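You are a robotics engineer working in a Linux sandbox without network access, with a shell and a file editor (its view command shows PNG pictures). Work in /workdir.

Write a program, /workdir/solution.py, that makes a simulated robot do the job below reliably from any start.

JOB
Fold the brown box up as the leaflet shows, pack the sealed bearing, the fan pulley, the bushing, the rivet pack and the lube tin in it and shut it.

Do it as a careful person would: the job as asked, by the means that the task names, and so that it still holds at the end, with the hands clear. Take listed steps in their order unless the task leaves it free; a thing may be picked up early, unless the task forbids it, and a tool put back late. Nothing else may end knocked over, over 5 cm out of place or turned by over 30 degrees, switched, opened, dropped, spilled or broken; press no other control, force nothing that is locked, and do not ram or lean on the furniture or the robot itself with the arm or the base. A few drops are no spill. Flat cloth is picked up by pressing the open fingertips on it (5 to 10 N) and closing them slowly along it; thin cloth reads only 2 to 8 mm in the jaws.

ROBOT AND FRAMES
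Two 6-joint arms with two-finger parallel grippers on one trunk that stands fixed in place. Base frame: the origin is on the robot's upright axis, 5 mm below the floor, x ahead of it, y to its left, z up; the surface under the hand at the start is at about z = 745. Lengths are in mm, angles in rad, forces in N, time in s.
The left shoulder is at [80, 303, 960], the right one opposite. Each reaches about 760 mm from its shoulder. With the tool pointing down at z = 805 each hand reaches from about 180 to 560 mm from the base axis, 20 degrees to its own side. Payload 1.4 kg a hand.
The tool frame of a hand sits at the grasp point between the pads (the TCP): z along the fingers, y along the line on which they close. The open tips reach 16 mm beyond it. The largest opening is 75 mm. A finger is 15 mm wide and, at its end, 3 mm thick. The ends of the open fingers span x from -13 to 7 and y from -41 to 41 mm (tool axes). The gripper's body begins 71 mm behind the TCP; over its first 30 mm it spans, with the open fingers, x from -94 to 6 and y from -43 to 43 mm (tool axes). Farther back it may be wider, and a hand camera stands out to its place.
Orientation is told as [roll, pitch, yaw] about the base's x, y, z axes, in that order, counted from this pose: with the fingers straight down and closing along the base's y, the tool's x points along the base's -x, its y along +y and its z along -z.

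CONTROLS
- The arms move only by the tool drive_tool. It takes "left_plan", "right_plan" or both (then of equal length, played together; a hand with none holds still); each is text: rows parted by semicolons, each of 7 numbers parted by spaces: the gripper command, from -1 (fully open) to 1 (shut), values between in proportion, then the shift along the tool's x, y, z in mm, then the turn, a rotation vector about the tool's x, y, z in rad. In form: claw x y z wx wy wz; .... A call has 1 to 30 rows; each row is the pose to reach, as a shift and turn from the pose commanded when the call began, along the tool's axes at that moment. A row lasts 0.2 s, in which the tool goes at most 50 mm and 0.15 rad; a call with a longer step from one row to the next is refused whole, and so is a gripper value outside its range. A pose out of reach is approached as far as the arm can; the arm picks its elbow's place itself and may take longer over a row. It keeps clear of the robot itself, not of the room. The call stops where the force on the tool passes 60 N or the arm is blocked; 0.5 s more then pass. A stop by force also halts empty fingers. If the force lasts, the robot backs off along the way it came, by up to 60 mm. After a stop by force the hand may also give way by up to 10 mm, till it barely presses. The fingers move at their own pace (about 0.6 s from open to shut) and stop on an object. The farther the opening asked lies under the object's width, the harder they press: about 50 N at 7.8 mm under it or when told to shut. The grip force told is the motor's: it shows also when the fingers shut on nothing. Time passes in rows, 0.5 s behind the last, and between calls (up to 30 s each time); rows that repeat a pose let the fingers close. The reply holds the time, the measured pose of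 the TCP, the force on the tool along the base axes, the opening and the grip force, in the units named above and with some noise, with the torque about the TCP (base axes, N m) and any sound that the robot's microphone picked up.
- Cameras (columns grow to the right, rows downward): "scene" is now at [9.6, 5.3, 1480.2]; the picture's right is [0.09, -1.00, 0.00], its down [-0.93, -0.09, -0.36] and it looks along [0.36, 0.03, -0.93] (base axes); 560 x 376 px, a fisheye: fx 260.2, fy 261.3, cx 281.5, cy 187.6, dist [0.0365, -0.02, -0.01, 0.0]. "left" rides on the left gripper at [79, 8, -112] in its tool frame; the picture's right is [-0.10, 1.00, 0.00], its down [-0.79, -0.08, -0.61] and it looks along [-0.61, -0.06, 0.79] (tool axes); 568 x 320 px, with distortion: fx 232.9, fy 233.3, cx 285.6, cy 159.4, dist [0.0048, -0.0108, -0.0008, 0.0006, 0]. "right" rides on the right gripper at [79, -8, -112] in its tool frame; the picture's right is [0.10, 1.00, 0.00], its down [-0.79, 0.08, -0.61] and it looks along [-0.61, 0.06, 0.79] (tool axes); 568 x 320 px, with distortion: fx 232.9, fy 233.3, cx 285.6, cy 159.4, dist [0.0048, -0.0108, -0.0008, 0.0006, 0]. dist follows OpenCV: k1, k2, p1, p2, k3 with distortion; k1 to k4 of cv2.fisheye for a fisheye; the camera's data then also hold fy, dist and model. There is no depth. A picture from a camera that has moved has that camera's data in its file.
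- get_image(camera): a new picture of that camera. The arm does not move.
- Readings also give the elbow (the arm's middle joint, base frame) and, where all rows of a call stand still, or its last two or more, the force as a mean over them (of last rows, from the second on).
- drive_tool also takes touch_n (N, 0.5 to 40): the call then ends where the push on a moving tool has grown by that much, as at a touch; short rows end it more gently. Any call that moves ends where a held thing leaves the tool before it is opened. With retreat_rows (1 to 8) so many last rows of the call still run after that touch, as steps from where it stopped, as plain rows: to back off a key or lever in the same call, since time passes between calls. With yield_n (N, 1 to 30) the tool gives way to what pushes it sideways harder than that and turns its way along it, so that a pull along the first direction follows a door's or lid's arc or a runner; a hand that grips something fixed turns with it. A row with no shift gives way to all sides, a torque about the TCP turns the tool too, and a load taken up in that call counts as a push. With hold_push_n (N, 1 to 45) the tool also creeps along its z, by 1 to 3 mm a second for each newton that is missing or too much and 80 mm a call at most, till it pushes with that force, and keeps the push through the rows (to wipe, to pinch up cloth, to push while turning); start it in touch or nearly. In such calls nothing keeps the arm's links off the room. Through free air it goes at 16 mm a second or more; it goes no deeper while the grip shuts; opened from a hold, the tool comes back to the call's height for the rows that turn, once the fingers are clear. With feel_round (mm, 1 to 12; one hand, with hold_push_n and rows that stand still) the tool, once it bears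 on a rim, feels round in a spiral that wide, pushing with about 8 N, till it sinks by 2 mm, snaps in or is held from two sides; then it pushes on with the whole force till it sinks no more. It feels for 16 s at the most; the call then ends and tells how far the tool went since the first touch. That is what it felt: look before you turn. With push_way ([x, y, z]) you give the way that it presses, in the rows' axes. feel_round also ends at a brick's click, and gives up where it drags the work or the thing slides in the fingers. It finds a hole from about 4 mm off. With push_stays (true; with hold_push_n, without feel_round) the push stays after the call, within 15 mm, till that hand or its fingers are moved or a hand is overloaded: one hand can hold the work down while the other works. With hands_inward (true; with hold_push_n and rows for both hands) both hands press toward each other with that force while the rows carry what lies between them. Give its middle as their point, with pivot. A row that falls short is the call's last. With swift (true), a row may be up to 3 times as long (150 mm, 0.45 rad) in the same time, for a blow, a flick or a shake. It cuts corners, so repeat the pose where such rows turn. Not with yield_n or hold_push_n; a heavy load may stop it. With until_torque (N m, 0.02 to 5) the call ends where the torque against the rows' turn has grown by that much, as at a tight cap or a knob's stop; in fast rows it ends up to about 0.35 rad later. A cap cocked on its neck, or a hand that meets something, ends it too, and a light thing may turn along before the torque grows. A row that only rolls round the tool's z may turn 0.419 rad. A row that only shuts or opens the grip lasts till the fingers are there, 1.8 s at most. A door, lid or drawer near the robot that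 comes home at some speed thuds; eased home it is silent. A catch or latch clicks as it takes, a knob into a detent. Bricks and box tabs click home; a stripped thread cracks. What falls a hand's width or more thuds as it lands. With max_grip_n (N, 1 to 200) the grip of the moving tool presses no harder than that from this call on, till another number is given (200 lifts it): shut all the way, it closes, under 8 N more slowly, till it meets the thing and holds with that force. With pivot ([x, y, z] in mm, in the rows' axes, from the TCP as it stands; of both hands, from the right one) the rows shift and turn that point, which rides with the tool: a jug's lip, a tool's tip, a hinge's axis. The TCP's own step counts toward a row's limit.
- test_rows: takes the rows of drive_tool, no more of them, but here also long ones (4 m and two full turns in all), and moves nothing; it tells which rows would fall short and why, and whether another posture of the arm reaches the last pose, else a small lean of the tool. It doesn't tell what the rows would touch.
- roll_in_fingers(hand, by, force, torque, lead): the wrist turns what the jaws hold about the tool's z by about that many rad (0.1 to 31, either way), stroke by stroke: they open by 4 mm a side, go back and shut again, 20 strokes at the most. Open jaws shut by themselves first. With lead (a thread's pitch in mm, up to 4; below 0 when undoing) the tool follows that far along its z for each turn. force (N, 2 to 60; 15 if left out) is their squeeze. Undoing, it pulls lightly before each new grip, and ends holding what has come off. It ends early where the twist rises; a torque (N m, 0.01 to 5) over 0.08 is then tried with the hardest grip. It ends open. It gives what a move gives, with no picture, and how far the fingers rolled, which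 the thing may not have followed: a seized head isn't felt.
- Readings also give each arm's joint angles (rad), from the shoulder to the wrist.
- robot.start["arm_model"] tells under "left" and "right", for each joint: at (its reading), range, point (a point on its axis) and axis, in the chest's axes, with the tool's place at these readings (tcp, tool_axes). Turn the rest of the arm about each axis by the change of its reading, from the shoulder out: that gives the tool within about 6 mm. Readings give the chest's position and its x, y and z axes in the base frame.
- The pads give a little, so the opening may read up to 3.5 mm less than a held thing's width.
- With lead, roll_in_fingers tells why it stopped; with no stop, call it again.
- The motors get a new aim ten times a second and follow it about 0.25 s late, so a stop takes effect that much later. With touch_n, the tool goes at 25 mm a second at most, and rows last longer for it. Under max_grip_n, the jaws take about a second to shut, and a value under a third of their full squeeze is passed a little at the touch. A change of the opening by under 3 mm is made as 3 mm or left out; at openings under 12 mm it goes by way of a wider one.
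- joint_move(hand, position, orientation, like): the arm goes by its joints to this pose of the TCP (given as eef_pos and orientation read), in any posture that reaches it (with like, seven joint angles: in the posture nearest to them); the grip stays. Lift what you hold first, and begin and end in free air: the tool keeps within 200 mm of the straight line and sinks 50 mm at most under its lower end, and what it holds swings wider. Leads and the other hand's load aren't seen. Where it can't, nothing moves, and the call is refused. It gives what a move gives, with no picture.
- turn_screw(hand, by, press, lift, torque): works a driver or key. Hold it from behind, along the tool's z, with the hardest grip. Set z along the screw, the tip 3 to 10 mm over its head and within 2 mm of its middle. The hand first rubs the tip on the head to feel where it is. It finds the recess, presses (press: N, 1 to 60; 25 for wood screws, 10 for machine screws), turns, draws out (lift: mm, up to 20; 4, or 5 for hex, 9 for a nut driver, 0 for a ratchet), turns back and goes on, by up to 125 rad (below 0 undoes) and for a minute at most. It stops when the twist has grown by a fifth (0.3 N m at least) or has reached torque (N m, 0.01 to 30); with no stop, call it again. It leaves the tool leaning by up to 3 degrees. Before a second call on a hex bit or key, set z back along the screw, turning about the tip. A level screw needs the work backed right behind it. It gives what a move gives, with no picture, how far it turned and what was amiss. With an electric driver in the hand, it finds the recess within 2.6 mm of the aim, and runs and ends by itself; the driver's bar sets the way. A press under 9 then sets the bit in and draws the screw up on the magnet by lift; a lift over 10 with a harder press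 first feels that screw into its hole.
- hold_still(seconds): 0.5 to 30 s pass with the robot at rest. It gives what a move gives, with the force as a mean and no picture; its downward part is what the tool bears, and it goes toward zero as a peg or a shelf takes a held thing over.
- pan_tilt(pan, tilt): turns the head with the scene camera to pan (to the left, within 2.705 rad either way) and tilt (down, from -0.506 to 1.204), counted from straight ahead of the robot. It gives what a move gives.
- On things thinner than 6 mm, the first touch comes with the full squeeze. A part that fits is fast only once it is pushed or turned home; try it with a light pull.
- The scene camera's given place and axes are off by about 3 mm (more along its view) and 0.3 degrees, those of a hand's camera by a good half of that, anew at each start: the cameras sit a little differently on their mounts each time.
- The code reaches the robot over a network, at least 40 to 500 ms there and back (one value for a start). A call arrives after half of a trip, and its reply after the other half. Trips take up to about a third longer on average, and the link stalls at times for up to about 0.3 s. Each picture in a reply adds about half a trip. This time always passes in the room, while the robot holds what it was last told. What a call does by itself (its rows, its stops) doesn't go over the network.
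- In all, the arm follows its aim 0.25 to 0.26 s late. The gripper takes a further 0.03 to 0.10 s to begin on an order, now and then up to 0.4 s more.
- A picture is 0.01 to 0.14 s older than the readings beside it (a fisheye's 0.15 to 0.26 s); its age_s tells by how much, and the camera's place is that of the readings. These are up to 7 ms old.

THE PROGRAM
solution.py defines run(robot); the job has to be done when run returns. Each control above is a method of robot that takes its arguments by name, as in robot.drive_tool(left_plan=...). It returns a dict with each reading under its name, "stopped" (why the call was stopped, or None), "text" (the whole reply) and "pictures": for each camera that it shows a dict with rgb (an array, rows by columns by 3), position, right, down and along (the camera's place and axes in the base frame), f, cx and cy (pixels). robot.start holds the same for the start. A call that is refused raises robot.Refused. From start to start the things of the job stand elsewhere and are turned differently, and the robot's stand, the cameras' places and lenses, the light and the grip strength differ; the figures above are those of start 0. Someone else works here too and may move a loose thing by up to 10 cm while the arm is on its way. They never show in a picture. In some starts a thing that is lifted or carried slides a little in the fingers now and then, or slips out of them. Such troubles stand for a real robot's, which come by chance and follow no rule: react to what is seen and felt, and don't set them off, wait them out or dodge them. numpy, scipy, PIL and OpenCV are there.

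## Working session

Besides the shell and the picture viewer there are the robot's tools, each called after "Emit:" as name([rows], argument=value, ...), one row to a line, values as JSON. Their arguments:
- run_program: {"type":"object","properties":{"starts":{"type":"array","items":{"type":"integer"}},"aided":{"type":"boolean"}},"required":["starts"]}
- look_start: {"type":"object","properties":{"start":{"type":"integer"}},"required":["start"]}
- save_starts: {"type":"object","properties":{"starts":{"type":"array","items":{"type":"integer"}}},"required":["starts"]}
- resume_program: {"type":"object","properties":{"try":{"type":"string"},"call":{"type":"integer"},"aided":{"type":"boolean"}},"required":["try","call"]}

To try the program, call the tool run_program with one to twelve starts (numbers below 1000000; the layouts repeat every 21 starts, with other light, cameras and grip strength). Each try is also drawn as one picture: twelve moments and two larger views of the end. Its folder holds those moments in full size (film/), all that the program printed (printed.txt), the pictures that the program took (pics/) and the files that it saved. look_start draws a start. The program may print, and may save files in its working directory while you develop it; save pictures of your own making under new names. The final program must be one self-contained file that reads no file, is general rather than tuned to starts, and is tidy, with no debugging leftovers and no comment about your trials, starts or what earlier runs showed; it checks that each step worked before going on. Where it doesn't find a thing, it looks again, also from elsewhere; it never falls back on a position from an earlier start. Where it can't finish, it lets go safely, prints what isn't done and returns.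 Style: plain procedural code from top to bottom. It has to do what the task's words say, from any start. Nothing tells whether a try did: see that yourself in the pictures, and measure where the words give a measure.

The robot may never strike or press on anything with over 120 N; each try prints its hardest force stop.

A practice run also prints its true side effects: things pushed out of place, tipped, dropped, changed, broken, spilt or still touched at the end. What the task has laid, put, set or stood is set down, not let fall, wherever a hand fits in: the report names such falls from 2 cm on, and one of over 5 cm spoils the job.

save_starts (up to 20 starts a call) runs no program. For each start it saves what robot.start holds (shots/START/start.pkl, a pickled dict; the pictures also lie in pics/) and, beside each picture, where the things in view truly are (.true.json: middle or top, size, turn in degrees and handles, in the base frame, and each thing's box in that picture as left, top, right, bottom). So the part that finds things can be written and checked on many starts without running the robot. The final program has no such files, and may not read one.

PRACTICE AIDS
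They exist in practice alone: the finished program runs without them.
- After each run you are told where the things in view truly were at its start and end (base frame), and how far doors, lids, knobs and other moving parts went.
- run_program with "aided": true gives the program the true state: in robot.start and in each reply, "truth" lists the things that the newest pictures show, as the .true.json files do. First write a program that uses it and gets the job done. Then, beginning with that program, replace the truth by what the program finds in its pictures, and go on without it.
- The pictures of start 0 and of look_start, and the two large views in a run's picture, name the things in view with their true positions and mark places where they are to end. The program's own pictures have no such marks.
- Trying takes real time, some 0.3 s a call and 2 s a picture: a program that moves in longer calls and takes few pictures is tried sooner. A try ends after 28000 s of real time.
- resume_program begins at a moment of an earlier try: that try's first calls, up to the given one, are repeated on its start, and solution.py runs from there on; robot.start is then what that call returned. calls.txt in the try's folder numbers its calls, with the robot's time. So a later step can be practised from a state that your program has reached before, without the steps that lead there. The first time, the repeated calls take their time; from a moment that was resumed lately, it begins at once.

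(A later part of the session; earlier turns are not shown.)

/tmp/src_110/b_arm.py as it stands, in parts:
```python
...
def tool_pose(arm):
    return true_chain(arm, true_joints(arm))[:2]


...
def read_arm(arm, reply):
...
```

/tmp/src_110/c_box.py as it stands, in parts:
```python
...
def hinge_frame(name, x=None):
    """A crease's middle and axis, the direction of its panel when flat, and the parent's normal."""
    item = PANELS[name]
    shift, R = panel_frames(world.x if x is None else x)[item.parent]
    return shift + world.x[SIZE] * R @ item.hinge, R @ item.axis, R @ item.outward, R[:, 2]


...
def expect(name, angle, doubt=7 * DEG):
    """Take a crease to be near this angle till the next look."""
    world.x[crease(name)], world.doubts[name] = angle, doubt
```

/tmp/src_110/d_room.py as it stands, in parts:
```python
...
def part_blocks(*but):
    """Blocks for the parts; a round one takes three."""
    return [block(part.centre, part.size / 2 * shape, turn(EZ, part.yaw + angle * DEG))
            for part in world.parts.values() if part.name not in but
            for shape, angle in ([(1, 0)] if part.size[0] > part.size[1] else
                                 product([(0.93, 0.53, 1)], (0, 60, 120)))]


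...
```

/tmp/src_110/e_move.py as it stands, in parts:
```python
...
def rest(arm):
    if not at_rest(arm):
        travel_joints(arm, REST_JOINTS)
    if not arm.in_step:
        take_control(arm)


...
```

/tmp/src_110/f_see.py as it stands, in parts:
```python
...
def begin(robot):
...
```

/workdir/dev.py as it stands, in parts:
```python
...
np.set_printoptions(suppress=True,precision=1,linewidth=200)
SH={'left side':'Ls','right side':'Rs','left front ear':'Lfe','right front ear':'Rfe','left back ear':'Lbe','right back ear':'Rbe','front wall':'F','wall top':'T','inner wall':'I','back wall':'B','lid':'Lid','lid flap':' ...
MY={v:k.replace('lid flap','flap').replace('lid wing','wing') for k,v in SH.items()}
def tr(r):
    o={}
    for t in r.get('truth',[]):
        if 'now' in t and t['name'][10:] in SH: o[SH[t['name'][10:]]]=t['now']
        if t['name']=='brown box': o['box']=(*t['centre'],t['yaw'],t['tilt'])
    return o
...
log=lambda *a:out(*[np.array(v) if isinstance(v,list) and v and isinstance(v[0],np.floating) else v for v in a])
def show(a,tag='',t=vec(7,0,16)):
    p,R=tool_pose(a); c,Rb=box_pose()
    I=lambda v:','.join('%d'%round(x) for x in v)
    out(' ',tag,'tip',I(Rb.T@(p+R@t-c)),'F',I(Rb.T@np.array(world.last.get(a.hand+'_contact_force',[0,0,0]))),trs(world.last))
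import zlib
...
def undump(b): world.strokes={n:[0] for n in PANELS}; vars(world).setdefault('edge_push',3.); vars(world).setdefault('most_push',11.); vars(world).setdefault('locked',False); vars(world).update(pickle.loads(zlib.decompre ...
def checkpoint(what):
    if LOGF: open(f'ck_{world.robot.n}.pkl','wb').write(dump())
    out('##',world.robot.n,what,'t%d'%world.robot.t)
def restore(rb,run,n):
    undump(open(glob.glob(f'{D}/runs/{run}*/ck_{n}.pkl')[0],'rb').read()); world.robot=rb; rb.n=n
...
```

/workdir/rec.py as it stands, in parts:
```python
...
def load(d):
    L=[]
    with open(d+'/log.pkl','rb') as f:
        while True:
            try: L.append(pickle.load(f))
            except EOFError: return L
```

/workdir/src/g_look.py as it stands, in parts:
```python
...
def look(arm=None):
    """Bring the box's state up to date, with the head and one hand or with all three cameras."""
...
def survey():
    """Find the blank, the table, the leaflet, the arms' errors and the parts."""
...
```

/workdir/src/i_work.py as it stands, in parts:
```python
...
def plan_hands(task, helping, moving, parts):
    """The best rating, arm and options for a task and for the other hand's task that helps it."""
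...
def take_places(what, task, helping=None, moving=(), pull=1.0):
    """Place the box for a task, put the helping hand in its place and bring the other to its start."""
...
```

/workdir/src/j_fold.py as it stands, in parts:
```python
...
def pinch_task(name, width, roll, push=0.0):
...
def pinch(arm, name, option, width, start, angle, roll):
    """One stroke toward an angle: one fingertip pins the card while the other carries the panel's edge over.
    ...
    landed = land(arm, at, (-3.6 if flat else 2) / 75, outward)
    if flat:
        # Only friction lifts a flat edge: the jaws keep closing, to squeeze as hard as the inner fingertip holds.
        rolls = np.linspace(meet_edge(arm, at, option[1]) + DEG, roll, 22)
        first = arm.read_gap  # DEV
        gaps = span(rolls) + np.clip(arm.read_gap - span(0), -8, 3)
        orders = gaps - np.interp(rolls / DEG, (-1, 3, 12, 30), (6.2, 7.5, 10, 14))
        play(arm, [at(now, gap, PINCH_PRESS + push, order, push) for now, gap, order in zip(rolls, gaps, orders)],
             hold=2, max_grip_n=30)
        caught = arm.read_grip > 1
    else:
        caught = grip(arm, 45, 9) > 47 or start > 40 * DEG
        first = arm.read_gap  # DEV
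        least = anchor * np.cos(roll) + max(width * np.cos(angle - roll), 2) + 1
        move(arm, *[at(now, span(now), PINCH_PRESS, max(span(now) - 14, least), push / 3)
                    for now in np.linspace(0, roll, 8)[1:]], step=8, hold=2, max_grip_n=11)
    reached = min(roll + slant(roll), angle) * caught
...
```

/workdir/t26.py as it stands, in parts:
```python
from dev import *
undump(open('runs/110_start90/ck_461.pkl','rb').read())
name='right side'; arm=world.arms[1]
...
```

```bash
cd /workdir && cat > exp.py <<'E'
import dev,os
from dev import *
def run(rb):
    restore(rb,'110_start90',461); dev.LOGF=None
    dev.place_box=lambda *a,**k:0
    name='right side'; task=pinch_task(name,48,31*DEG)
    arm,option=take_places(name,task); strokes=world.strokes[name]
    play0=dev.play
    def play(a,path,**k):
        if len(path)!=22 or k.get('max_grip_n')!=30: return play0(a,path,**k)
        def rep():
            hinge,axis,outward,up=hinge_frame(name); p,R=tool_pose(a); f=option[1]; t=tr(world.last)
            ti,to=(p+R@vec(1,s*f*a.read_gap/2,16)-hinge for s in(-1,1)); F=np.array(world.last[a.hand+'_contact_force'])
            e=48*np.sin(t.get('Rs',0)*DEG)
            print('dz %.1f edge %.1f slip %.1f in %.0f box %.0f gap %.1f/%.1f N %.0f F %.0f,%.0f'%(to[2]-ti[2],e,to[2]-ti[2]-e,ti@outward,t['box'][0],a.read_gap,a.gap,a.read_grip,F@outward,F[2]))
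            return to[2]-ti[2]-e
        rep()
        for i,pt in enumerate(path):
            play0(a,[pt],max_grip_n=30)
            if rep()>5: break
    dev.play=play
    for push in (3,9):
        world.edge_push=push
        r=pinch(arm,name,option,48*world.x[SIZE],0,142*DEG,31*DEG)
        expect(name,0,15*DEG); look(arm)
    rest(arm)
E
```

```text
(no output)
```

Emit:
resume_program(try="110_start90", call=461, aided=true)

```text
start 90: the program ran to its end; ended at 785 s after 34 calls; force stops 0; side effects: none; picture: runs/114_start90/film.png
truly, at the start (base frame, mm): brown box middle [477.0, 45.0, 733.0], turned -24.0 degrees; sealed bearing middle [610.0, -186.0, 740.0], turned -79.0 degrees; brown box inside top [478.0, 46.0, 734.0], turned -24.0 degrees; fan pulley middle [392.0, -250.0, 742.0], turned 65.0 degrees; bushing middle [447.0, -372.0, 740.0], turned 111.0 degrees; rivet pack middle [353.0, 332.0, 743.0], turned 172.0 degrees; lube tin middle [381.0, 547.0, 742.0], turned 67.0 degrees; brown box left back ear middle [410.0, 201.0, 733.0], turned to 0.0 degrees (shut 90.0, open 0.0); brown box inner wall middle [407.0, -110.0, 733.0], turned to 0.0 degrees (shut 90.0, open 0.0); brown box wall top middle [418.0, -86.0, 733.0], turned to -0.0 degrees (shut 90.0, open 0.0); brown box left lid wing middle [466.0, 302.0, 733.0], turned to 0.0 degrees (shut 90.0, open 0.0); brown box front wall middle [430.0, -61.0, 733.0], turned to -0.0 degrees (shut 90.0, open 0.0); brown box left side middle [363.0, 97.0, 733.0], turned to 0.0 degrees (shut 90.0, open 0.0); brown box left front ear middle [314.0, -10.0, 733.0], turned to -0.0 degrees (shut 90.0, open 0.0); brown box back wall middle [525.0, 150.0, 733.0], turned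 to -0.0 degrees (shut 90.0, open 0.0); brown box right front ear middle [543.0, -114.0, 733.0], turned to -0.0 degrees (shut 90.0, open 0.0)
truly, at the end (base frame, mm): brown box middle [385.0, -109.0, 733.0], turned -5.0 degrees; sealed bearing middle [557.0, -455.0, 740.0], turned -129.0 degrees; brown box inside top [385.0, -108.0, 735.0], turned -5.0 degrees; fan pulley middle [377.0, -472.0, 742.0], turned 64.0 degrees; bushing middle [447.0, -372.0, 740.0], turned 111.0 degrees; rivet pack middle [353.0, 332.0, 743.0], turned 172.0 degrees; lube tin middle [381.0, 547.0, 742.0], turned 67.0 degrees; brown box left front ear middle [271.0, -218.0, 757.0], turned to -0.4 degrees (shut 90.0, open 0.0); brown box inner wall middle [372.0, -279.0, 733.0], turned to -0.0 degrees (shut 90.0, open 0.0); brown box wall top middle [374.0, -252.0, 733.0], turned to -0.0 degrees (shut 90.0, open 0.0); brown box front wall middle [376.0, -225.0, 733.0], turned to 0.1 degrees (shut 90.0, open 0.0); brown box left lid wing middle [288.0, 128.0, 733.0], turned to 0.0 degrees (shut 90.0, open 0.0); brown box left side middle [280.0, -101.0, 757.0], turned to 80.8 degrees (shut 90.0, open 0.0); brown box lid flap middle [411.0, 222.0, 733.0], turned to 0.0 degrees (shut 90.0, open 0.0); brown box lid middle [403.0, 116.0, 733.0], turned to -0.0 degrees (shut 90.0, open 0.0); brown box left back ear middle [289.0, 14.0, 757.0], turned to -0.4 degrees (shut 90.0, open 0.0)
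truly, parts that move: brown box left back ear turns from 90 (shut) to 0 (open) degrees: 0 at the start, -0.4 to 0 on the way, -0.4 at the end; brown box inner wall turns from 90 (shut) to 0 (open) degrees: 0 at the start, 0 to 0 on the way, -0 at the end; brown box wall top turns from 90 (shut) to 0 (open) degrees: -0 at the start, -0 to -0 on the way, -0 at the end; brown box left lid wing turns from 90 (shut) to 0 (open) degrees: 0 at the start, 0 to 0 on the way, 0 at the end; brown box front wall turns from 90 (shut) to 0 (open) degrees: -0 at the start, -0 to 0.2 on the way, 0.1 at the end; brown box left side turns from 90 (shut) to 0 (open) degrees: 0 at the start, 0 to 81 on the way, 80.8 at the end; brown box left front ear turns from 90 (shut) to 0 (open) degrees: -0 at the start, -0.4 to -0 on the way, -0.4 at the end; brown box back wall turns from 90 (shut) to 0 (open) degrees: -0 at the start, -0 to 0.1 on the way, 0 at the end
plan right side r [0.0,-1.0,0.0] [] 0.96
L464 0.93 Ls84(81) @390,-113,-4 err-2,-2,1,0
tilt -3.1-3.1..[61.9 12]-3.4-3.4 12.1
dz -2.8 edge 0.1 slip -2.9 in -16 box 393 gap 61.9/45.0 N 12 F -2,32
dz -0.6 edge 2.5 slip -3.1 in -14 box 392 gap 57.4/55.7 N 8 F 3,32
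dz 0.6 edge 3.8 slip -3.1 in -14 box 392 gap 57.0/55.4 N 8 F 5,32
dz 2.0 edge 5.3 slip -3.2 in -14 box 392 gap 57.0/54.9 N 7 F 5,32
dz 3.3 edge 0.3 slip 3.0 in -14 box 392 gap 55.1/54.3 N 0 F 4,31
dz 5.0 edge 0.3 slip 4.8 in -14 box 392 gap 55.1/53.9 N 0 F 4,29
dz 5.9 edge 0.3 slip 5.6 in -14 box 392 gap 51.7/53.4 N 0 F 3,30
 pinch 2,19 e3 [61.9 51.7 0. -2.8] want 0 tip 87,2,-8 F 3,0,30 Ls=81 box=(392,-111,733,-4,0)
tilt -2.6-2.6..[61.2 13]-3.8-3.8 6.1
dz -3.1 edge 0.3 slip -3.3 in -16 box 392 gap 61.2/45.0 N 6 F -1,32
dz -1.5 edge 2.3 slip -3.7 in -18 box 392 gap 60.8/55.0 N 33 F 7,33
dz -0.4 edge 3.4 slip -3.8 in -18 box 392 gap 60.8/54.8 N 32 F 10,34
dz 1.5 edge 5.3 slip -3.8 in -18 box 392 gap 60.4/54.3 N 31 F 9,32
dz 2.8 edge 6.7 slip -3.9 in -18 box 392 gap 60.4/53.7 N 31 F 10,32
dz 4.5 edge 8.5 slip -4.0 in -18 box 392 gap 60.4/53.2 N 30 F 11,32
dz 5.5 edge 0.0 slip 5.5 in -16 box 389 gap 52.1/52.7 N 0 F 9,32
 pinch 2,19 e9 [61.2 52.1 0.1 -0.6] want 0 tip 84,2,-9 F 9,2,32 box=(389,-110,733,-4,0)
L494 0.94 @383,-111,-4
```

```bash
cd /workdir && cat > exp.py <<'E'
import dev,os
from dev import *
def run(rb):
    restore(rb,'110_start90',461); dev.LOGF=None
    dev.place_box=lambda *a,**k:0
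    name='right side'; task=pinch_task(name,48,31*DEG)
    arm,option=take_places(name,task); strokes=world.strokes[name]
    play0=dev.play
    def play(a,path,**k):
        if len(path)!=22 or k.get('max_grip_n')!=30: return play0(a,path,**k)
        def rep():
            hinge,axis,outward,up=hinge_frame(name); p,R=tool_pose(a); f=option[1]; t=tr(world.last)
            ti,to=(p+R@vec(1,s*f*a.read_gap/2,16)-hinge for s in(-1,1)); F=np.array(world.last[a.hand+'_contact_force'])
            e=48*np.sin(t.get('Rs',0)*DEG)
            print('e%.1f s%.1f in %.0f,%.0f b%.0f,%.0f g%.1f/%.0f N%.0f F%.0f,%.0f,%.0f'%(e,to[2]-ti[2]-e,ti@outward,ti@axis,*t['box'][:2],a.read_gap,a.gap,a.read_grip,F@outward,F@axis,F[2]))
            return to[2]-ti[2]-e
        rep()
        for i,pt in enumerate(path):
            play0(a,[pt],max_grip_n=cap)
            if rep()>2.5: break
    dev.play=play
    for cap,push in ((17,9),(21,9),(25,9)):
        world.edge_push=push
        r=pinch(arm,name,option,48*world.x[SIZE],0,142*DEG,31*DEG)
        expect(name,0,15*DEG); look(arm)
        if r: break
    rest(arm)
E
```

```text
(no output)
```

Emit:
resume_program(try="110_start90", call=461, aided=true)

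```text
start 90: the program ran to its end; ended at 817 s after 61 calls; force stops 0; side effects: none; picture: runs/115_start90/film.png
truly, at the start (base frame, mm): brown box middle [477.0, 45.0, 733.0], turned -24.0 degrees; sealed bearing middle [610.0, -186.0, 740.0], turned -79.0 degrees; brown box inside top [478.0, 46.0, 734.0], turned -24.0 degrees; fan pulley middle [392.0, -250.0, 742.0], turned 65.0 degrees; bushing middle [447.0, -372.0, 740.0], turned 111.0 degrees; rivet pack middle [353.0, 332.0, 743.0], turned 172.0 degrees; lube tin middle [381.0, 547.0, 742.0], turned 67.0 degrees; brown box left back ear middle [410.0, 201.0, 733.0], turned to 0.0 degrees (shut 90.0, open 0.0); brown box inner wall middle [407.0, -110.0, 733.0], turned to 0.0 degrees (shut 90.0, open 0.0); brown box wall top middle [418.0, -86.0, 733.0], turned to -0.0 degrees (shut 90.0, open 0.0); brown box left lid wing middle [466.0, 302.0, 733.0], turned to 0.0 degrees (shut 90.0, open 0.0); brown box front wall middle [430.0, -61.0, 733.0], turned to -0.0 degrees (shut 90.0, open 0.0); brown box left side middle [363.0, 97.0, 733.0], turned to 0.0 degrees (shut 90.0, open 0.0); brown box left front ear middle [314.0, -10.0, 733.0], turned to -0.0 degrees (shut 90.0, open 0.0); brown box back wall middle [525.0, 150.0, 733.0], turned to -0.0 degrees (shut 90.0, open 0.0); brown box right front ear middle [543.0, -114.0, 733.0], turned to -0.0 degrees (shut 90.0, open 0.0)
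truly, at the end (base frame, mm): brown box middle [375.0, -109.0, 733.0], turned -4.0 degrees; sealed bearing middle [557.0, -455.0, 740.0], turned -129.0 degrees; brown box inside top [375.0, -108.0, 735.0], turned -4.0 degrees; fan pulley middle [377.0, -472.0, 742.0], turned 64.0 degrees; bushing middle [447.0, -372.0, 740.0], turned 111.0 degrees; rivet pack middle [353.0, 332.0, 743.0], turned 172.0 degrees; lube tin middle [381.0, 547.0, 742.0], turned 67.0 degrees; brown box left front ear middle [261.0, -219.0, 757.0], turned to -0.4 degrees (shut 90.0, open 0.0); brown box inner wall middle [362.0, -279.0, 733.0], turned to -0.0 degrees (shut 90.0, open 0.0); brown box wall top middle [364.0, -252.0, 733.0], turned to -0.0 degrees (shut 90.0, open 0.0); brown box front wall middle [366.0, -225.0, 733.0], turned to 0.1 degrees (shut 90.0, open 0.0); brown box left side middle [270.0, -102.0, 757.0], turned to 80.8 degrees (shut 90.0, open 0.0); brown box left lid wing middle [277.0, 128.0, 733.0], turned to 0.0 degrees (shut 90.0, open 0.0); brown box lid flap middle [400.0, 222.0, 733.0], turned to 0.0 degrees (shut 90.0, open 0.0); brown box lid middle [392.0, 116.0, 733.0], turned to -0.0 degrees (shut 90.0, open 0.0); brown box right front ear middle [490.0, -236.0, 740.0], turned to 0.1 degrees (shut 90.0, open 0.0)
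truly, parts that move: brown box left back ear turns from 90 (shut) to 0 (open) degrees: 0 at the start, -0.4 to 0 on the way, -0.4 at the end; brown box inner wall turns from 90 (shut) to 0 (open) degrees: 0 at the start, 0 to 0 on the way, -0 at the end; brown box wall top turns from 90 (shut) to 0 (open) degrees: -0 at the start, -0 to -0 on the way, -0 at the end; brown box left lid wing turns from 90 (shut) to 0 (open) degrees: 0 at the start, 0 to 0 on the way, 0 at the end; brown box front wall turns from 90 (shut) to 0 (open) degrees: -0 at the start, -0 to 0.1 on the way, 0.1 at the end; brown box left side turns from 90 (shut) to 0 (open) degrees: 0 at the start, 0 to 81 on the way, 80.8 at the end; brown box left front ear turns from 90 (shut) to 0 (open) degrees: -0 at the start, -0.4 to -0 on the way, -0.4 at the end; brown box back wall turns from 90 (shut) to 0 (open) degrees: -0 at the start, -0 to -0 on the way, 0 at the end
plan right side r [0.0,-1.0,0.0] [] 0.96
L464 0.94 Ls84(81) @389,-113,-4 err-3,-2,1,0
tilt -2.9-2.9.[59.3 13]-2.8..-3.2 11.9
e-0.0 s-2.6 in -11,-2 b393,-111 g59.3/45 N12 F-6,3,30
e3.4 s-3.1 in -14,-2 b393,-111 g59.3/53 N16 F10,-1,35
e4.5 s-3.3 in -14,-2 b393,-111 g58.9/53 N16 F12,-1,33
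e5.9 s-3.4 in -15,-2 b393,-111 g58.9/52 N15 F9,-1,32
e7.3 s-3.4 in -15,-2 b393,-111 g58.9/52 N15 F10,0,32
e9.0 s-3.4 in -15,-2 b393,-111 g58.5/51 N14 F10,-0,31
e10.9 s-3.5 in -15,-2 b393,-111 g58.5/51 N16 F10,-1,30
e11.9 s-3.5 in -15,-2 b393,-111 g58.5/50 N15 F11,-1,29
e13.6 s-3.5 in -15,-2 b393,-111 g58.1/50 N14 F9,-0,28
e15.0 s-3.4 in -15,-2 b393,-111 g58.1/49 N13 F10,-1,28
e16.4 s-3.3 in -14,-2 b393,-111 g57.8/49 N16 F10,-1,27
e18.0 s-3.4 in -14,-3 b393,-111 g57.8/48 N15 F9,-1,26
e19.4 s-3.1 in -14,-3 b393,-111 g57.8/48 N14 F10,-1,26
e21.0 s-3.1 in -13,-3 b392,-111 g57.4/47 N16 F9,-1,26
e6.4 s8.2 in -12,-3 b392,-111 g44.5/46 N0 F8,-0,25
 pinch -5 6,19 e9 [59.3 44.5 0. -1.5] want 0 tip 89,1,-3 F 8,0,25 Ls=81 Rs=8 box=(392,-111,733,-4,0)
L491 0.93 Rs5(8)
tilt -2.8-2.8.[59.7 13]-4.0-4.0 6.3
e6.4 s-9.6 in -13,-6 b391,-110 g59.7/45 N6 F-2,-1,31
e9.3 s-10.2 in -16,-5 b391,-110 g59.7/53 N21 F6,2,34
e10.8 s-10.3 in -16,-5 b391,-110 g59.3/53 N21 F12,-2,33
e12.5 s-10.2 in -17,-5 b390,-110 g59.3/53 N20 F12,-2,32
e13.6 s-10.3 in -17,-5 b390,-110 g59.3/52 N19 F11,-2,31
e15.5 s-10.4 in -17,-5 b390,-111 g58.9/52 N18 F9,-2,32
e16.9 s-10.3 in -17,-5 b390,-111 g58.9/51 N17 F10,-1,31
e18.3 s-10.4 in -17,-5 b390,-111 g58.5/51 N16 F10,-2,30
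e20.0 s-10.3 in -17,-5 b390,-111 g58.5/50 N20 F10,-1,29
e18.0 s-8.8 in -22,-5 b381,-110 g55.1/50 N18 F10,-1,27
e19.4 s-9.0 in -23,-5 b381,-110 g54.7/49 N17 F9,-0,28
e19.5 s-8.6 in -19,-5 b378,-109 g49.4/49 N5 F6,-1,26
e20.7 s-8.3 in -18,-5 b378,-109 g49.4/48 N4 F8,-2,27
e21.5 s-8.4 in -18,-6 b378,-109 g49.0/47 N5 F8,-1,26
e23.0 s-8.2 in -18,-6 b378,-109 g49.0/47 N4 F7,-2,26
e23.9 s-8.1 in -16,-6 b378,-109 g47.9/46 N9 F7,-1,25
e25.2 s-8.2 in -16,-7 b378,-109 g47.5/46 N8 F8,-1,25
e26.1 s-8.2 in -16,-6 b378,-109 g47.5/45 N8 F7,-2,24
e26.8 s-8.1 in -15,-6 b378,-109 g46.0/44 N8 F8,-3,23
e27.9 s-8.0 in -15,-6 b378,-109 g46.0/44 N7 F7,-2,23
e29.1 s-8.0 in -15,-6 b378,-109 g46.0/43 N6 F8,-2,23
e29.7 s-8.3 in -14,-6 b377,-109 g44.5/42 N9 F7,-1,21
e30.7 s-8.1 in -15,-7 b377,-109 g44.5/42 N10 F8,-1,22
 pinch 3,19 e9 [59.7 44.5 10.2 -1.5] want 43 tip 86,5,-2 F 8,1,22 Rs=40 box=(377,-109,733,-4,0)
L521 0.93 Rs13(17) @373,-111,-4
```

```bash
cd /workdir
cat > exp_edge.py <<'E'
import dev,os
from dev import *
SET=((15,7),(20,7),(12,7))
def run(rb):
    begin(rb); survey(); checkpoint('edge')
    dev.place_box=lambda *a,**k:0
    play0=dev.play
    def play(a,path,**k):
        if len(path)==22 and k.get('max_grip_n')==30: k['max_grip_n']=cap
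        play0(a,path,**k)
    dev.play=play
    for name,w,roll in (('left side',48,31),('right side',48,31),('wall top',53,42),('left wing',39,31),('right wing',39,31),('flap',40,31)):
        task=pinch_task(name,w,roll*DEG)
        if plan_hands(task,None,(),part_blocks())[0]<2.02: continue
        arm,option=take_places(name,task); strokes=world.strokes[name]
        for cap,push in SET:
            world.edge_push=push; world.most_push=11
            r=pinch(arm,name,option,w,0,140*DEG,roll*DEG)
            expect(name if roll<40 else 'inner wall',.4*max(strokes),15*DEG); look(arm)
            if r: break
        rest(arm)
E
cp exp_edge.py exp.py; cat > t28.py <<'E'
import sys,glob,re
K={'left side':'Ls','right side':'Rs','wall top':'I','left wing':'Lw','right wing':'Rw','flap':'Fl'}
for d in sorted(sum([glob.glob(f'runs/{a}*') for a in sys.argv[1:]],[])):
    o=[];name=None;T={};t=None;box=None
    for l in open(d+'/log.txt'):
        w=l.split()
        if not w: continue
        T.update(re.findall(r'(\w+)=(-?\d+)',l))
        m=re.match(r'plan (?:fold the )?(.*?) [lr] \[',l)
        if m and m[1] in K and m[1]!=name: name=m[1]; o.append('|'+K[name])
        if w[0]=='tilt': t=l
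        b=re.search(r'box=\((\d+),(-?\d+)',l); mv=0
        if b:
            b=complex(int(b[1]),int(b[2])); mv=abs(b-box) if box else 0; box=b
        if w[0]=='pinch' and t:
            a=int(T.get(K[name],0)); v=[float(x) for x in re.search(r'\[(.*)\] want',l)[1].split()]
            o.append('%s:%d%s(g%d%s,h%d,b%d)'%(re.search(r' e(-?\d+)',l)[1],a,'' if 'want 0' in l else '*',v[0],'+'*(t.count('[')-1),v[3],mv)); t=None
    print(d[14:],*o)
E
```

```text
(no output)
```

Emit:
run_program(starts=[90,75,88,85,44], aided=true)

```text
start 90: the program ran to its end; ended at 468 s after 314 calls; force stops 0; side effects: none; picture: runs/116_start90/film.png
truly, at the start (base frame, mm): brown box middle [477.0, 45.0, 733.0], turned -24.0 degrees; sealed bearing middle [610.0, -186.0, 740.0], turned -79.0 degrees; brown box inside top [478.0, 46.0, 734.0], turned -24.0 degrees; fan pulley middle [392.0, -250.0, 742.0], turned 65.0 degrees; bushing middle [447.0, -372.0, 740.0], turned 111.0 degrees; rivet pack middle [353.0, 332.0, 743.0], turned 172.0 degrees; lube tin middle [381.0, 547.0, 742.0], turned 67.0 degrees; brown box left back ear middle [410.0, 201.0, 733.0], turned to 0.0 degrees (shut 90.0, open 0.0); brown box inner wall middle [407.0, -110.0, 733.0], turned to 0.0 degrees (shut 90.0, open 0.0); brown box wall top middle [418.0, -86.0, 733.0], turned to -0.0 degrees (shut 90.0, open 0.0); brown box left lid wing middle [466.0, 302.0, 733.0], turned to 0.0 degrees (shut 90.0, open 0.0); brown box front wall middle [430.0, -61.0, 733.0], turned to -0.0 degrees (shut 90.0, open 0.0); brown box left side middle [363.0, 97.0, 733.0], turned to 0.0 degrees (shut 90.0, open 0.0); brown box left front ear middle [314.0, -10.0, 733.0], turned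 to -0.0 degrees (shut 90.0, open 0.0); brown box back wall middle [525.0, 150.0, 733.0], turned to -0.0 degrees (shut 90.0, open 0.0); brown box right front ear middle [543.0, -114.0, 733.0], turned to -0.0 degrees (shut 90.0, open 0.0)
truly, at the end (base frame, mm): brown box middle [477.0, 47.0, 733.0], turned -24.0 degrees; sealed bearing middle [610.0, -186.0, 740.0], turned -79.0 degrees; brown box inside top [477.0, 49.0, 735.0], turned -24.0 degrees; fan pulley middle [392.0, -250.0, 742.0], turned 65.0 degrees; bushing middle [447.0, -372.0, 740.0], turned 111.0 degrees; rivet pack middle [353.0, 332.0, 743.0], turned 172.0 degrees; brown box left back ear middle [409.0, 204.0, 733.0], turned to 0.1 degrees (shut 90.0, open 0.0); brown box left lid wing middle [465.0, 304.0, 733.0], turned to 0.1 degrees (shut 90.0, open 0.0); brown box left side middle [362.0, 99.0, 733.0], turned to 0.5 degrees (shut 90.0, open 0.0); brown box inner wall middle [407.0, -107.0, 740.0], turned to 14.2 degrees (shut 90.0, open 0.0); brown box wall top middle [418.0, -84.0, 733.0], turned to 2.0 degrees (shut 90.0, open 0.0); brown box left front ear middle [314.0, -9.0, 733.0], turned to 0.1 degrees (shut 90.0, open 0.0); brown box front wall middle [429.0, -59.0, 733.0], turned to -0.1 degrees (shut 90.0, open 0.0); brown box back wall middle [524.0, 153.0, 733.0], turned to 0.0 degrees (shut 90.0, open 0.0); brown box lid middle [569.0, 254.0, 733.0], turned to 0.0 degrees (shut 90.0, open 0.0)
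truly, parts that move: brown box left back ear turns from 90 (shut) to 0 (open) degrees: 0 at the start, 0 to 0.1 on the way, 0.1 at the end; brown box inner wall turns from 90 (shut) to 0 (open) degrees: 0 at the start, -0.5 to 38.3 on the way, 14.2 at the end; brown box wall top turns from 90 (shut) to 0 (open) degrees: -0 at the start, -0 to 13.7 on the way, 2 at the end; brown box left lid wing turns from 90 (shut) to 0 (open) degrees: 0 at the start, 0 to 0.1 on the way, 0.1 at the end; brown box front wall turns from 90 (shut) to 0 (open) degrees: -0 at the start, -0.1 to 0.1 on the way, -0.1 at the end; brown box left side turns from 90 (shut) to 0 (open) degrees: 0 at the start, 0 to 4.4 on the way, 0.5 at the end; brown box left front ear turns from 90 (shut) to 0 (open) degrees: -0 at the start, -0 to 0.1 on the way, 0.1 at the end; brown box back wall turns from 90 (shut) to 0 (open) degrees: -0 at the start, -0.1 to -0 on the way, 0 at the end

start 75: the program ran to its end; ended at 208 s after 110 calls; force stops 0; side effects: none; picture: runs/116_start75/film.png
truly, at the start (base frame, mm): brown box middle [493.0, -16.0, 743.0], turned -3.0 degrees; sealed bearing middle [505.0, -449.0, 749.0], turned 55.0 degrees; brown box inside top [494.0, -14.0, 744.0], turned -3.0 degrees; fan pulley middle [439.0, -295.0, 751.0], turned -106.0 degrees; bushing middle [341.0, -214.0, 750.0], turned -82.0 degrees; rivet pack middle [702.0, 296.0, 752.0], turned -25.0 degrees; lube tin middle [451.0, 383.0, 751.0], turned 164.0 degrees; brown box left front ear middle [362.0, -126.0, 743.0], turned to -0.0 degrees (shut 90.0, open 0.0); brown box left back ear middle [375.0, 106.0, 743.0], turned to 0.0 degrees (shut 90.0, open 0.0); brown box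 left side middle [368.0, -9.0, 743.0], turned to 0.0 degrees (shut 90.0, open 0.0); brown box inner wall middle [484.0, -186.0, 743.0], turned to 0.0 degrees (shut 90.0, open 0.0); brown box wall top middle [485.0, -159.0, 743.0], turned to -0.0 degrees (shut 90.0, open 0.0); brown box front wall middle [487.0, -131.0, 743.0], turned to -0.0 degrees (shut 90.0, open 0.0); brown box left lid wing middle [391.0, 220.0, 743.0], turned to 0.0 degrees (shut 90.0, open 0.0); brown box back wall middle [500.0, 100.0, 743.0], turned to -0.0 degrees (shut 90.0, open 0.0); brown box lid middle [506.0, 210.0, 743.0], turned to 0.0 degrees (shut 90.0, open 0.0)
truly, at the end (base frame, mm): brown box middle [492.0, -4.0, 743.0], turned -5.0 degrees; sealed bearing middle [505.0, -449.0, 749.0], turned 55.0 degrees; brown box inside top [493.0, -3.0, 744.0], turned -5.0 degrees; fan pulley middle [439.0, -295.0, 751.0], turned -106.0 degrees; bushing middle [341.0, -214.0, 750.0], turned -82.0 degrees; rivet pack middle [702.0, 296.0, 752.0], turned -25.0 degrees; lube tin middle [451.0, 383.0, 751.0], turned 164.0 degrees; brown box left lid wing middle [396.0, 234.0, 743.0], turned to 0.1 degrees (shut 90.0, open 0.0); brown box left front ear middle [358.0, -111.0, 743.0], turned to 0.0 degrees (shut 90.0, open 0.0); brown box left back ear middle [377.0, 121.0, 743.0], turned to 0.0 degrees (shut 90.0, open 0.0); brown box inner wall middle [479.0, -172.0, 752.0], turned to 22.5 degrees (shut 90.0, open 0.0); brown box lid flap middle [520.0, 325.0, 752.0], turned to 27.3 degrees (shut 90.0, open 0.0); brown box wall top middle [481.0, -147.0, 743.0], turned to 0.4 degrees (shut 90.0, open 0.0); brown box lid middle [511.0, 221.0, 743.0], turned to 0.0 degrees (shut 90.0,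 open 0.0); brown box front wall middle [483.0, -120.0, 743.0], turned to -0.1 degrees (shut 90.0, open 0.0); brown box left side middle [367.0, 6.0, 743.0], turned to 0.0 degrees (shut 90.0, open 0.0)
truly, parts that move: brown box left front ear turns from 90 (shut) to 0 (open) degrees: -0 at the start, -0 to -0 on the way, 0 at the end; brown box left back ear turns from 90 (shut) to 0 (open) degrees: 0 at the start, 0 to 0 on the way, 0 at the end; brown box left side turns from 90 (shut) to 0 (open) degrees: 0 at the start, 0 to 0 on the way, 0 at the end; brown box inner wall turns from 90 (shut) to 0 (open) degrees: 0 at the start, -0.1 to 47.9 on the way, 22.5 at the end; brown box wall top turns from 90 (shut) to 0 (open) degrees: -0 at the start, -0 to 5.7 on the way, 0.4 at the end; brown box front wall turns from 90 (shut) to 0 (open) degrees: -0 at the start, -0.1 to -0 on the way, -0.1 at the end; brown box left lid wing turns from 90 (shut) to 0 (open) degrees: 0 at the start, 0 to 0.1 on the way, 0.1 at the end; brown box back wall turns from 90 (shut) to 0 (open) degrees: -0 at the start, -0.1 to -0 on the way, -0 at the end

start 88: the program ran to its end; ended at 352 s after 207 calls; force stops 0; side effects: none; picture: runs/116_start88/film.png
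truly, at the start (base frame, mm): brown box middle [460.0, -89.0, 745.0], turned 140.0 degrees; sealed bearing middle [485.0, -551.0, 752.0], turned -164.0 degrees; brown box inside top [459.0, -90.0, 746.0], turned 140.0 degrees; fan pulley middle [478.0, -659.0, 755.0], turned 87.0 degrees; bushing middle [379.0, -568.0, 752.0], turned 168.0 degrees; rivet pack middle [430.0, 173.0, 754.0], turned -62.0 degrees; lube tin middle [714.0, 34.0, 753.0], turned 6.0 degrees; brown box lid middle [316.0, -263.0, 745.0], turned to -0.0 degrees (shut 90.0, open 0.0); brown box lid flap middle [248.0, -344.0, 745.0], turned to 0.0 degrees (shut 90.0, open 0.0); brown box left lid wing middle [402.0, -339.0, 745.0], turned to 0.0 degrees (shut 90.0, open 0.0); brown box right lid wing middle [225.0, -191.0, 745.0], turned to 0.0 degrees (shut 90.0, open 0.0); brown box back wall middle [386.0, -178.0, 745.0], turned to -0.0 degrees (shut 90.0, open 0.0); brown box left back ear middle [483.0, -258.0, 745.0], turned to 0.0 degrees (shut 90.0, open 0.0); brown box right back ear middle [290.0, -97.0, 745.0], turned to 0.0 degrees (shut 90.0, open 0.0); brown box right front ear middle [439.0, 82.0, 745.0], turned to -0.0 degrees (shut 90.0, open 0.0); brown box left side middle [557.0, -169.0, 745.0], turned to 0.0 degrees (shut 90.0, open 0.0)
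truly, at the end (base frame, mm): brown box middle [456.0, -97.0, 745.0], turned 140.0 degrees; sealed bearing middle [485.0, -551.0, 752.0], turned -164.0 degrees; brown box inside top [455.0, -98.0, 746.0], turned 140.0 degrees; fan pulley middle [478.0, -659.0, 755.0], turned 87.0 degrees; bushing middle [379.0, -568.0, 752.0], turned 168.0 degrees; rivet pack middle [430.0, 173.0, 754.0], turned -62.0 degrees; lube tin middle [714.0, 34.0, 753.0], turned 6.0 degrees; brown box lid flap middle [244.0, -352.0, 745.0], turned to 0.1 degrees (shut 90.0, open 0.0); brown box right lid wing middle [221.0, -199.0, 745.0], turned to -0.0 degrees (shut 90.0, open 0.0); brown box lid middle [312.0, -271.0, 745.0], turned to 0.0 degrees (shut 90.0, open 0.0); brown box left lid wing middle [397.0, -346.0, 752.0], turned to 21.9 degrees (shut 90.0, open 0.0); brown box right back ear middle [287.0, -105.0, 750.0], turned to 0.0 degrees (shut 90.0, open 0.0); brown box back wall middle [382.0, -186.0, 745.0], turned to -0.0 degrees (shut 90.0, open 0.0); brown box left back ear middle [479.0, -266.0, 745.0], turned to 0.0 degrees (shut 90.0, open 0.0); brown box right front ear middle [436.0, 73.0, 750.0], turned to 0.0 degrees (shut 90.0, open 0.0); brown box right side middle [360.0, -17.0, 750.0], turned to 13.3 degrees (shut 90.0, open 0.0)
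truly, parts that move: brown box lid turns from 90 (shut) to 0 (open) degrees: -0 at the start, -0 to -0 on the way, 0 at the end; brown box lid flap turns from 90 (shut) to 0 (open) degrees: 0 at the start, 0 to 0.1 on the way, 0.1 at the end; brown box left lid wing turns from 90 (shut) to 0 (open) degrees: 0 at the start, 0 to 47.5 on the way, 21.9 at the end; brown box right lid wing turns from 90 (shut) to 0 (open) degrees: 0 at the start, 0 to 0 on the way, -0 at the end; brown box back wall turns from 90 (shut) to 0 (open) degrees: -0 at the start, -0 to 0.1 on the way, -0 at the end; brown box left back ear turns from 90 (shut) to 0 (open) degrees: 0 at the start, 0 to 0 on the way, 0 at the end; brown box right back ear turns from 90 (shut) to 0 (open) degrees: 0 at the start, 0 to 0 on the way, 0 at the end; brown box right front ear turns from 90 (shut) to 0 (open) degrees: -0 at the start, -0 to -0 on the way, 0 at the end

start 85: the program ran to its end; ended at 288 s after 133 calls; force stops 0; side effects: none; picture: runs/116_start85/film.png
truly, at the start (base frame, mm): brown box middle [468.0, -57.0, 733.0], turned 175.0 degrees; sealed bearing middle [652.0, -416.0, 740.0], turned 12.0 degrees; brown box inside top [468.0, -58.0, 735.0], turned 175.0 degrees; fan pulley middle [220.0, -195.0, 743.0], turned -76.0 degrees; bushing middle [302.0, -420.0, 740.0], turned 161.0 degrees; rivet pack middle [491.0, 331.0, 743.0], turned -155.0 degrees; lube tin middle [322.0, 203.0, 742.0], turned -17.0 degrees; brown box right front ear middle [353.0, 71.0, 733.0], turned to -0.0 degrees (shut 90.0, open 0.0); brown box right side middle [343.0, -46.0, 733.0], turned to 0.0 degrees (shut 90.0, open 0.0); brown box right back ear middle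 [334.0, -161.0, 733.0], turned to 0.0 degrees (shut 90.0, open 0.0); brown box front wall middle [478.0, 59.0, 733.0], turned to -0.0 degrees (shut 90.0, open 0.0); brown box wall top middle [480.0, 86.0, 733.0], turned to -0.0 degrees (shut 90.0, open 0.0); brown box inner wall middle [482.0, 113.0, 733.0], turned to 0.0 degrees (shut 90.0, open 0.0); brown box lid flap middle [441.0, -388.0, 733.0], turned to 0.0 degrees (shut 90.0, open 0.0); brown box back wall middle [459.0, -172.0, 733.0], turned to -0.0 degrees (shut 90.0, open 0.0); brown box right lid wing middle [334.0, -276.0, 733.0], turned to 0.0 degrees (shut 90.0, open 0.0)
truly, at the end (base frame, mm): brown box middle [577.0, -50.0, 733.0], turned 170.0 degrees; sealed bearing middle [658.0, -418.0, 740.0], turned 9.0 degrees; brown box inside top [577.0, -52.0, 735.0], turned 170.0 degrees; fan pulley middle [220.0, -195.0, 743.0], turned -76.0 degrees; bushing middle [302.0, -420.0, 740.0], turned 161.0 degrees; rivet pack middle [491.0, 331.0, 743.0], turned -155.0 degrees; lube tin middle [322.0, 203.0, 742.0], turned -17.0 degrees; brown box right lid wing middle [425.0, -257.0, 739.0], turned to 15.8 degrees (shut 90.0, open 0.0); brown box right back ear middle [434.0, -142.0, 737.0], turned to 0.0 degrees (shut 90.0, open 0.0); brown box lid flap middle [521.0, -377.0, 740.0], turned to 18.4 degrees (shut 90.0, open 0.0); brown box lid middle [539.0, -273.0, 733.0], turned to 0.0 degrees (shut 90.0, open 0.0); brown box right front ear middle [474.0, 87.0, 737.0], turned to 0.0 degrees (shut 90.0, open 0.0); brown box right side middle [454.0, -29.0, 737.0], turned to 7.8 degrees (shut 90.0, open 0.0)
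truly, parts that move: brown box right front ear turns from 90 (shut) to 0 (open) degrees: -0 at the start, -0 to -0 on the way, 0 at the end; brown box right side turns from 90 (shut) to 0 (open) degrees: 0 at the start, 0 to 25.1 on the way, 7.8 at the end; brown box right back ear turns from 90 (shut) to 0 (open) degrees: 0 at the start, 0 to 0 on the way, 0 at the end; brown box front wall turns from 90 (shut) to 0 (open) degrees: -0 at the start, -0 to 0.2 on the way, 0.1 at the end; brown box wall top turns from 90 (shut) to 0 (open) degrees: -0 at the start, -0 to -0 on the way, -0 at the end; brown box inner wall turns from 90 (shut) to 0 (open) degrees: 0 at the start, 0 to 0 on the way, -0 at the end; brown box lid flap turns from 90 (shut) to 0 (open) degrees: 0 at the start, 0 to 44.6 on the way, 18.4 at the end; brown box back wall turns from 90 (shut) to 0 (open) degrees: -0 at the start, -0.1 to -0 on the way, 0 at the end

start 44: the program ran to its end; ended at 438 s after 203 calls; force stops 0; side effects: none; picture: runs/116_start44/film.png
truly, at the start (base frame, mm): brown box middle [445.0, 58.0, 748.0], turned 33.0 degrees; sealed bearing middle [600.0, -205.0, 755.0], turned -58.0 degrees; brown box inside top [444.0, 59.0, 749.0], turned 33.0 degrees; fan pulley middle [757.0, -239.0, 757.0], turned -114.0 degrees; bushing middle [387.0, -320.0, 755.0], turned 138.0 degrees; rivet pack middle [629.0, 542.0, 757.0], turned -161.0 degrees; lube tin middle [702.0, 433.0, 757.0], turned 161.0 degrees; brown box lid flap middle [264.0, 336.0, 748.0], turned to 0.0 degrees (shut 90.0, open 0.0); brown box right lid wing middle [417.0, 313.0, 748.0], turned to 0.0 degrees (shut 90.0, open 0.0); brown box lid middle [322.0, 248.0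, 748.0], turned to -0.0 degrees (shut 90.0, open 0.0); brown box left lid wing middle [223.0, 187.0, 748.0], turned to 0.0 degrees (shut 90.0, open 0.0); brown box left front ear middle [404.0, -109.0, 748.0], turned to -0.0 degrees (shut 90.0, open 0.0); brown box right back ear middle [488.0, 223.0, 748.0], turned to 0.0 degrees (shut 90.0, open 0.0); brown box back wall middle [382.0, 155.0, 748.0], turned to -0.0 degrees (shut 90.0, open 0.0)
truly, at the end (base frame, mm): brown box middle [437.0, 61.0, 748.0], turned 34.0 degrees; sealed bearing middle [600.0, -205.0, 755.0], turned -58.0 degrees; brown box inside top [436.0, 62.0, 749.0], turned 34.0 degrees; fan pulley middle [757.0, -239.0, 757.0], turned -114.0 degrees; bushing middle [387.0, -320.0, 755.0], turned 138.0 degrees; rivet pack middle [629.0, 542.0, 757.0], turned -161.0 degrees; lube tin middle [702.0, 433.0, 757.0], turned 161.0 degrees; brown box lid flap middle [253.0, 337.0, 748.0], turned to 0.1 degrees (shut 90.0, open 0.0); brown box left lid wing middle [213.0, 188.0, 748.0], turned to -0.0 degrees (shut 90.0, open 0.0); brown box lid middle [311.0, 249.0, 748.0], turned to 0.1 degrees (shut 90.0, open 0.0); brown box right lid wing middle [405.0, 315.0, 755.0], turned to 21.8 degrees (shut 90.0, open 0.0); brown box left back ear middle [269.0, 88.0, 754.0], turned to 0.0 degrees (shut 90.0, open 0.0); brown box back wall middle [373.0, 157.0, 748.0], turned to -0.1 degrees (shut 90.0, open 0.0); brown box left front ear middle [398.0, -106.0, 754.0], turned to 0.0 degrees (shut 90.0, open 0.0); brown box right back ear middle [476.0, 225.0, 756.0], turned to 0.0 degrees (shut 90.0, open 0.0); brown box left side middle [333.0, -8.0, 754.0], turned to 15.7 degrees (shut 90.0, open 0.0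)
truly, parts that move: brown box lid flap turns from 90 (shut) to 0 (open) degrees: 0 at the start, 0 to 0.1 on the way, 0.1 at the end; brown box right lid wing turns from 90 (shut) to 0 (open) degrees: 0 at the start, 0 to 46.9 on the way, 21.8 at the end; brown box lid turns from 90 (shut) to 0 (open) degrees: -0 at the start, -0 to 0.1 on the way, 0.1 at the end; brown box left lid wing turns from 90 (shut) to 0 (open) degrees: 0 at the start, 0 to 0 on the way, -0 at the end; brown box left front ear turns from 90 (shut) to 0 (open) degrees: -0 at the start, -0 to -0 on the way, 0 at the end; brown box right back ear turns from 90 (shut) to 0 (open) degrees: 0 at the start, 0 to 0 on the way, 0 at the end; brown box back wall turns from 90 (shut) to 0 (open) degrees: -0 at the start, -0.1 to -0 on the way, -0.1 at the end; brown box left back ear turns from 90 (shut) to 0 (open) degrees: 0 at the start, 0 to 0 on the way, 0 at the end
```

```bash
cd /workdir; ./py t28.py 116
```

```text
44 |Ls 7:0(g64,h-1,b0) 7:40*(g64,h-15,b0) |Rs 7:0(g65,h0,b0) 7:5(g66,h-6,b0) 7:47*(g61,h-8,b0) |I 7:0(g65,h-2,b0) 7:37*(g62,h-11,b0) |Rw 7:2(g63,h2,b8) 7:47*(g63,h-6,b0)
75 |I 7:48*(g64,h-14,b0) |Fl 7:59*(g66,h-2,b13)
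85 |Rs 7:0(g64,h54,b0) 7:25*(g62,h32,b5) |Rw 7:5(g62,h45,b22) 7:36*(g62,h36,b34) |Fl 7:45*(g64,h34,b30)
88 |Ls 7:0(g64+,h-1,b0) 7:0(g65,h-1,b0) 7:0(g61,h-3,b0) |Rs 7:2(g65,h-2,b0) 7:37*(g60,h-21,b0) |I 7:2(g64,h-5,b0) 7:38*(g62,h-12,b3) |Lw 7:48*(g61,h-11,b7)
90 |Ls 7:0(g54++,h-16,b0) 7:0(g63++,h-7,b3) 7:0(g61++,h-5,b4) |I 7:3(g63,h-11,b0) 7:38*(g65,h-13,b9) |Fl 7:0(g65,h-3,b8) 7:2(g65,h-5,b0) 7:46*(g64,h-16,b3)
```

```bash
cd /workdir && cat > t29.py <<'E'
"""outer finger's load share in meet_edge"""
import sys,re,rec,glob
from dev import *
for d in sorted(sum([glob.glob(f'runs/{a}*') for a in sys.argv[1:]],[])):
    L=rec.load(d)[1:]; seq=[]; cnt=0; last=None
    undump([x[3] for x in L if 'world' in x[3]][30]['world'])
    for nm,k,r,note in L:
        arm=[a for a in world.arms if a.hand+'_plan' in k]
        if len(arm)!=1: seq=[]; continue
        arm=arm[0]; read_arm(arm,r); rows=k[arm.hand+'_plan'].count(';')+1
        F=np.array(r[arm.hand+'_contact_force'])@arm.read_R; T=1000*np.array(r[arm.hand+'_wrist_torque'])@arm.read_R
        y=(T[0]+16*F[1])/min(F[2],-1)
        if rows>=22 and k.get('max_grip_n') and len(seq)>2:
            f=-np.sign(seq[0][3]) if 0 else np.sign(arm.read_R[2,1]); key=(arm.hand,tuple((arm.read_p//90)[:2]))
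            if key!=last: print(d[14:],note['n'],' '.join(('[%d]'%g if n==5 else '')+'%.0f:%d'%(10*f*(h-seq[0][3]),round(10*(0.5+f*yy/g))) for n,yy,g,h in seq[:24]))
            last=key; seq=[]
        elif rows in(1,5) and seq: seq.append((rows,y,arm.read_gap,75*arm.read_R[2,1]))
        else: seq=[(rows,y,arm.read_gap,75*arm.read_R[2,1])]
E
./py t29.py 116 110_start87 | cut -c1-190
```

```text
87 98 0:9 -1:10 -1:8 -1:10 -3:9 -3:11 -4:11 -6:11 -6:11 -14:11 -18:11 -18:11 -17:11 -16:10 -14:10 -14:10 -13:10 -6:10 [69]1:6 [68]-1:6 [68]-1:6 1:6 2:4 2:3
87 360 -0:8 5:-1 [72]2:1 [72]1:1 [71]-0:3 1:-1 7:-1 [68]7:-1 [68]7:-1 [68]7:-1 4:0 -1:2
87 575 -0:2 1:2 1:1 3:0 3:-1 12:-1 [64]10:-1 [64]10:-1 [64]12:-1 12:0 10:0 10:0 10:0 10:0 7:1 4:3 -0:3 -4:4
87 805 -0:8 3:6 6:0 [70]5:1 [70]5:1 [69]4:2 5:0 10:-1 [65]8:-1 [65]8:-1 [65]9:-1 8:-1 7:0 5:2 1:5 -1:6
87 877 0:0 4:0 [63]-9:1 [64]-7:0 [64]-7:0
87 950 0:2 0:1 3:-1 7:-1 [64]1:-1 [64]1:-1 [64]1:-1
44 68 -0:1 1:0 1:0 2:-1 13:-1 [64]14:-1 14:-1 14:-1 14:-1 13:0 13:0 9:1 4:1 -4:2
44 88 -0:1 1:0 1:-1 4:-1 18:-1 [64]17:-1 17:0 17:0 17:0 16:0 13:0 12:1 0:1 -4:1
44 103 0:3 -0:2 1:1 5:-1 [65]-4:0
44 149 -0:2 0:1 1:0 1:-1 5:-1 [65]15:-1 15:-1 13:-1 13:0 13:0 13:0 9:0 4:1 -4:2
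44 183 0:0 0:0 0:-1 7:-1 [63]-3:0Traceback (most recent call last):
  File "/workdir/t29.py", line 6, in <module>
    undump([x[3] for x in L if 'world' in x[3]][30]['world'])
           ~~~~~~~~~~~~~~~~~~~~~~~~~~~~~~~~~~~~^^^^
IndexError: list index out of range
```

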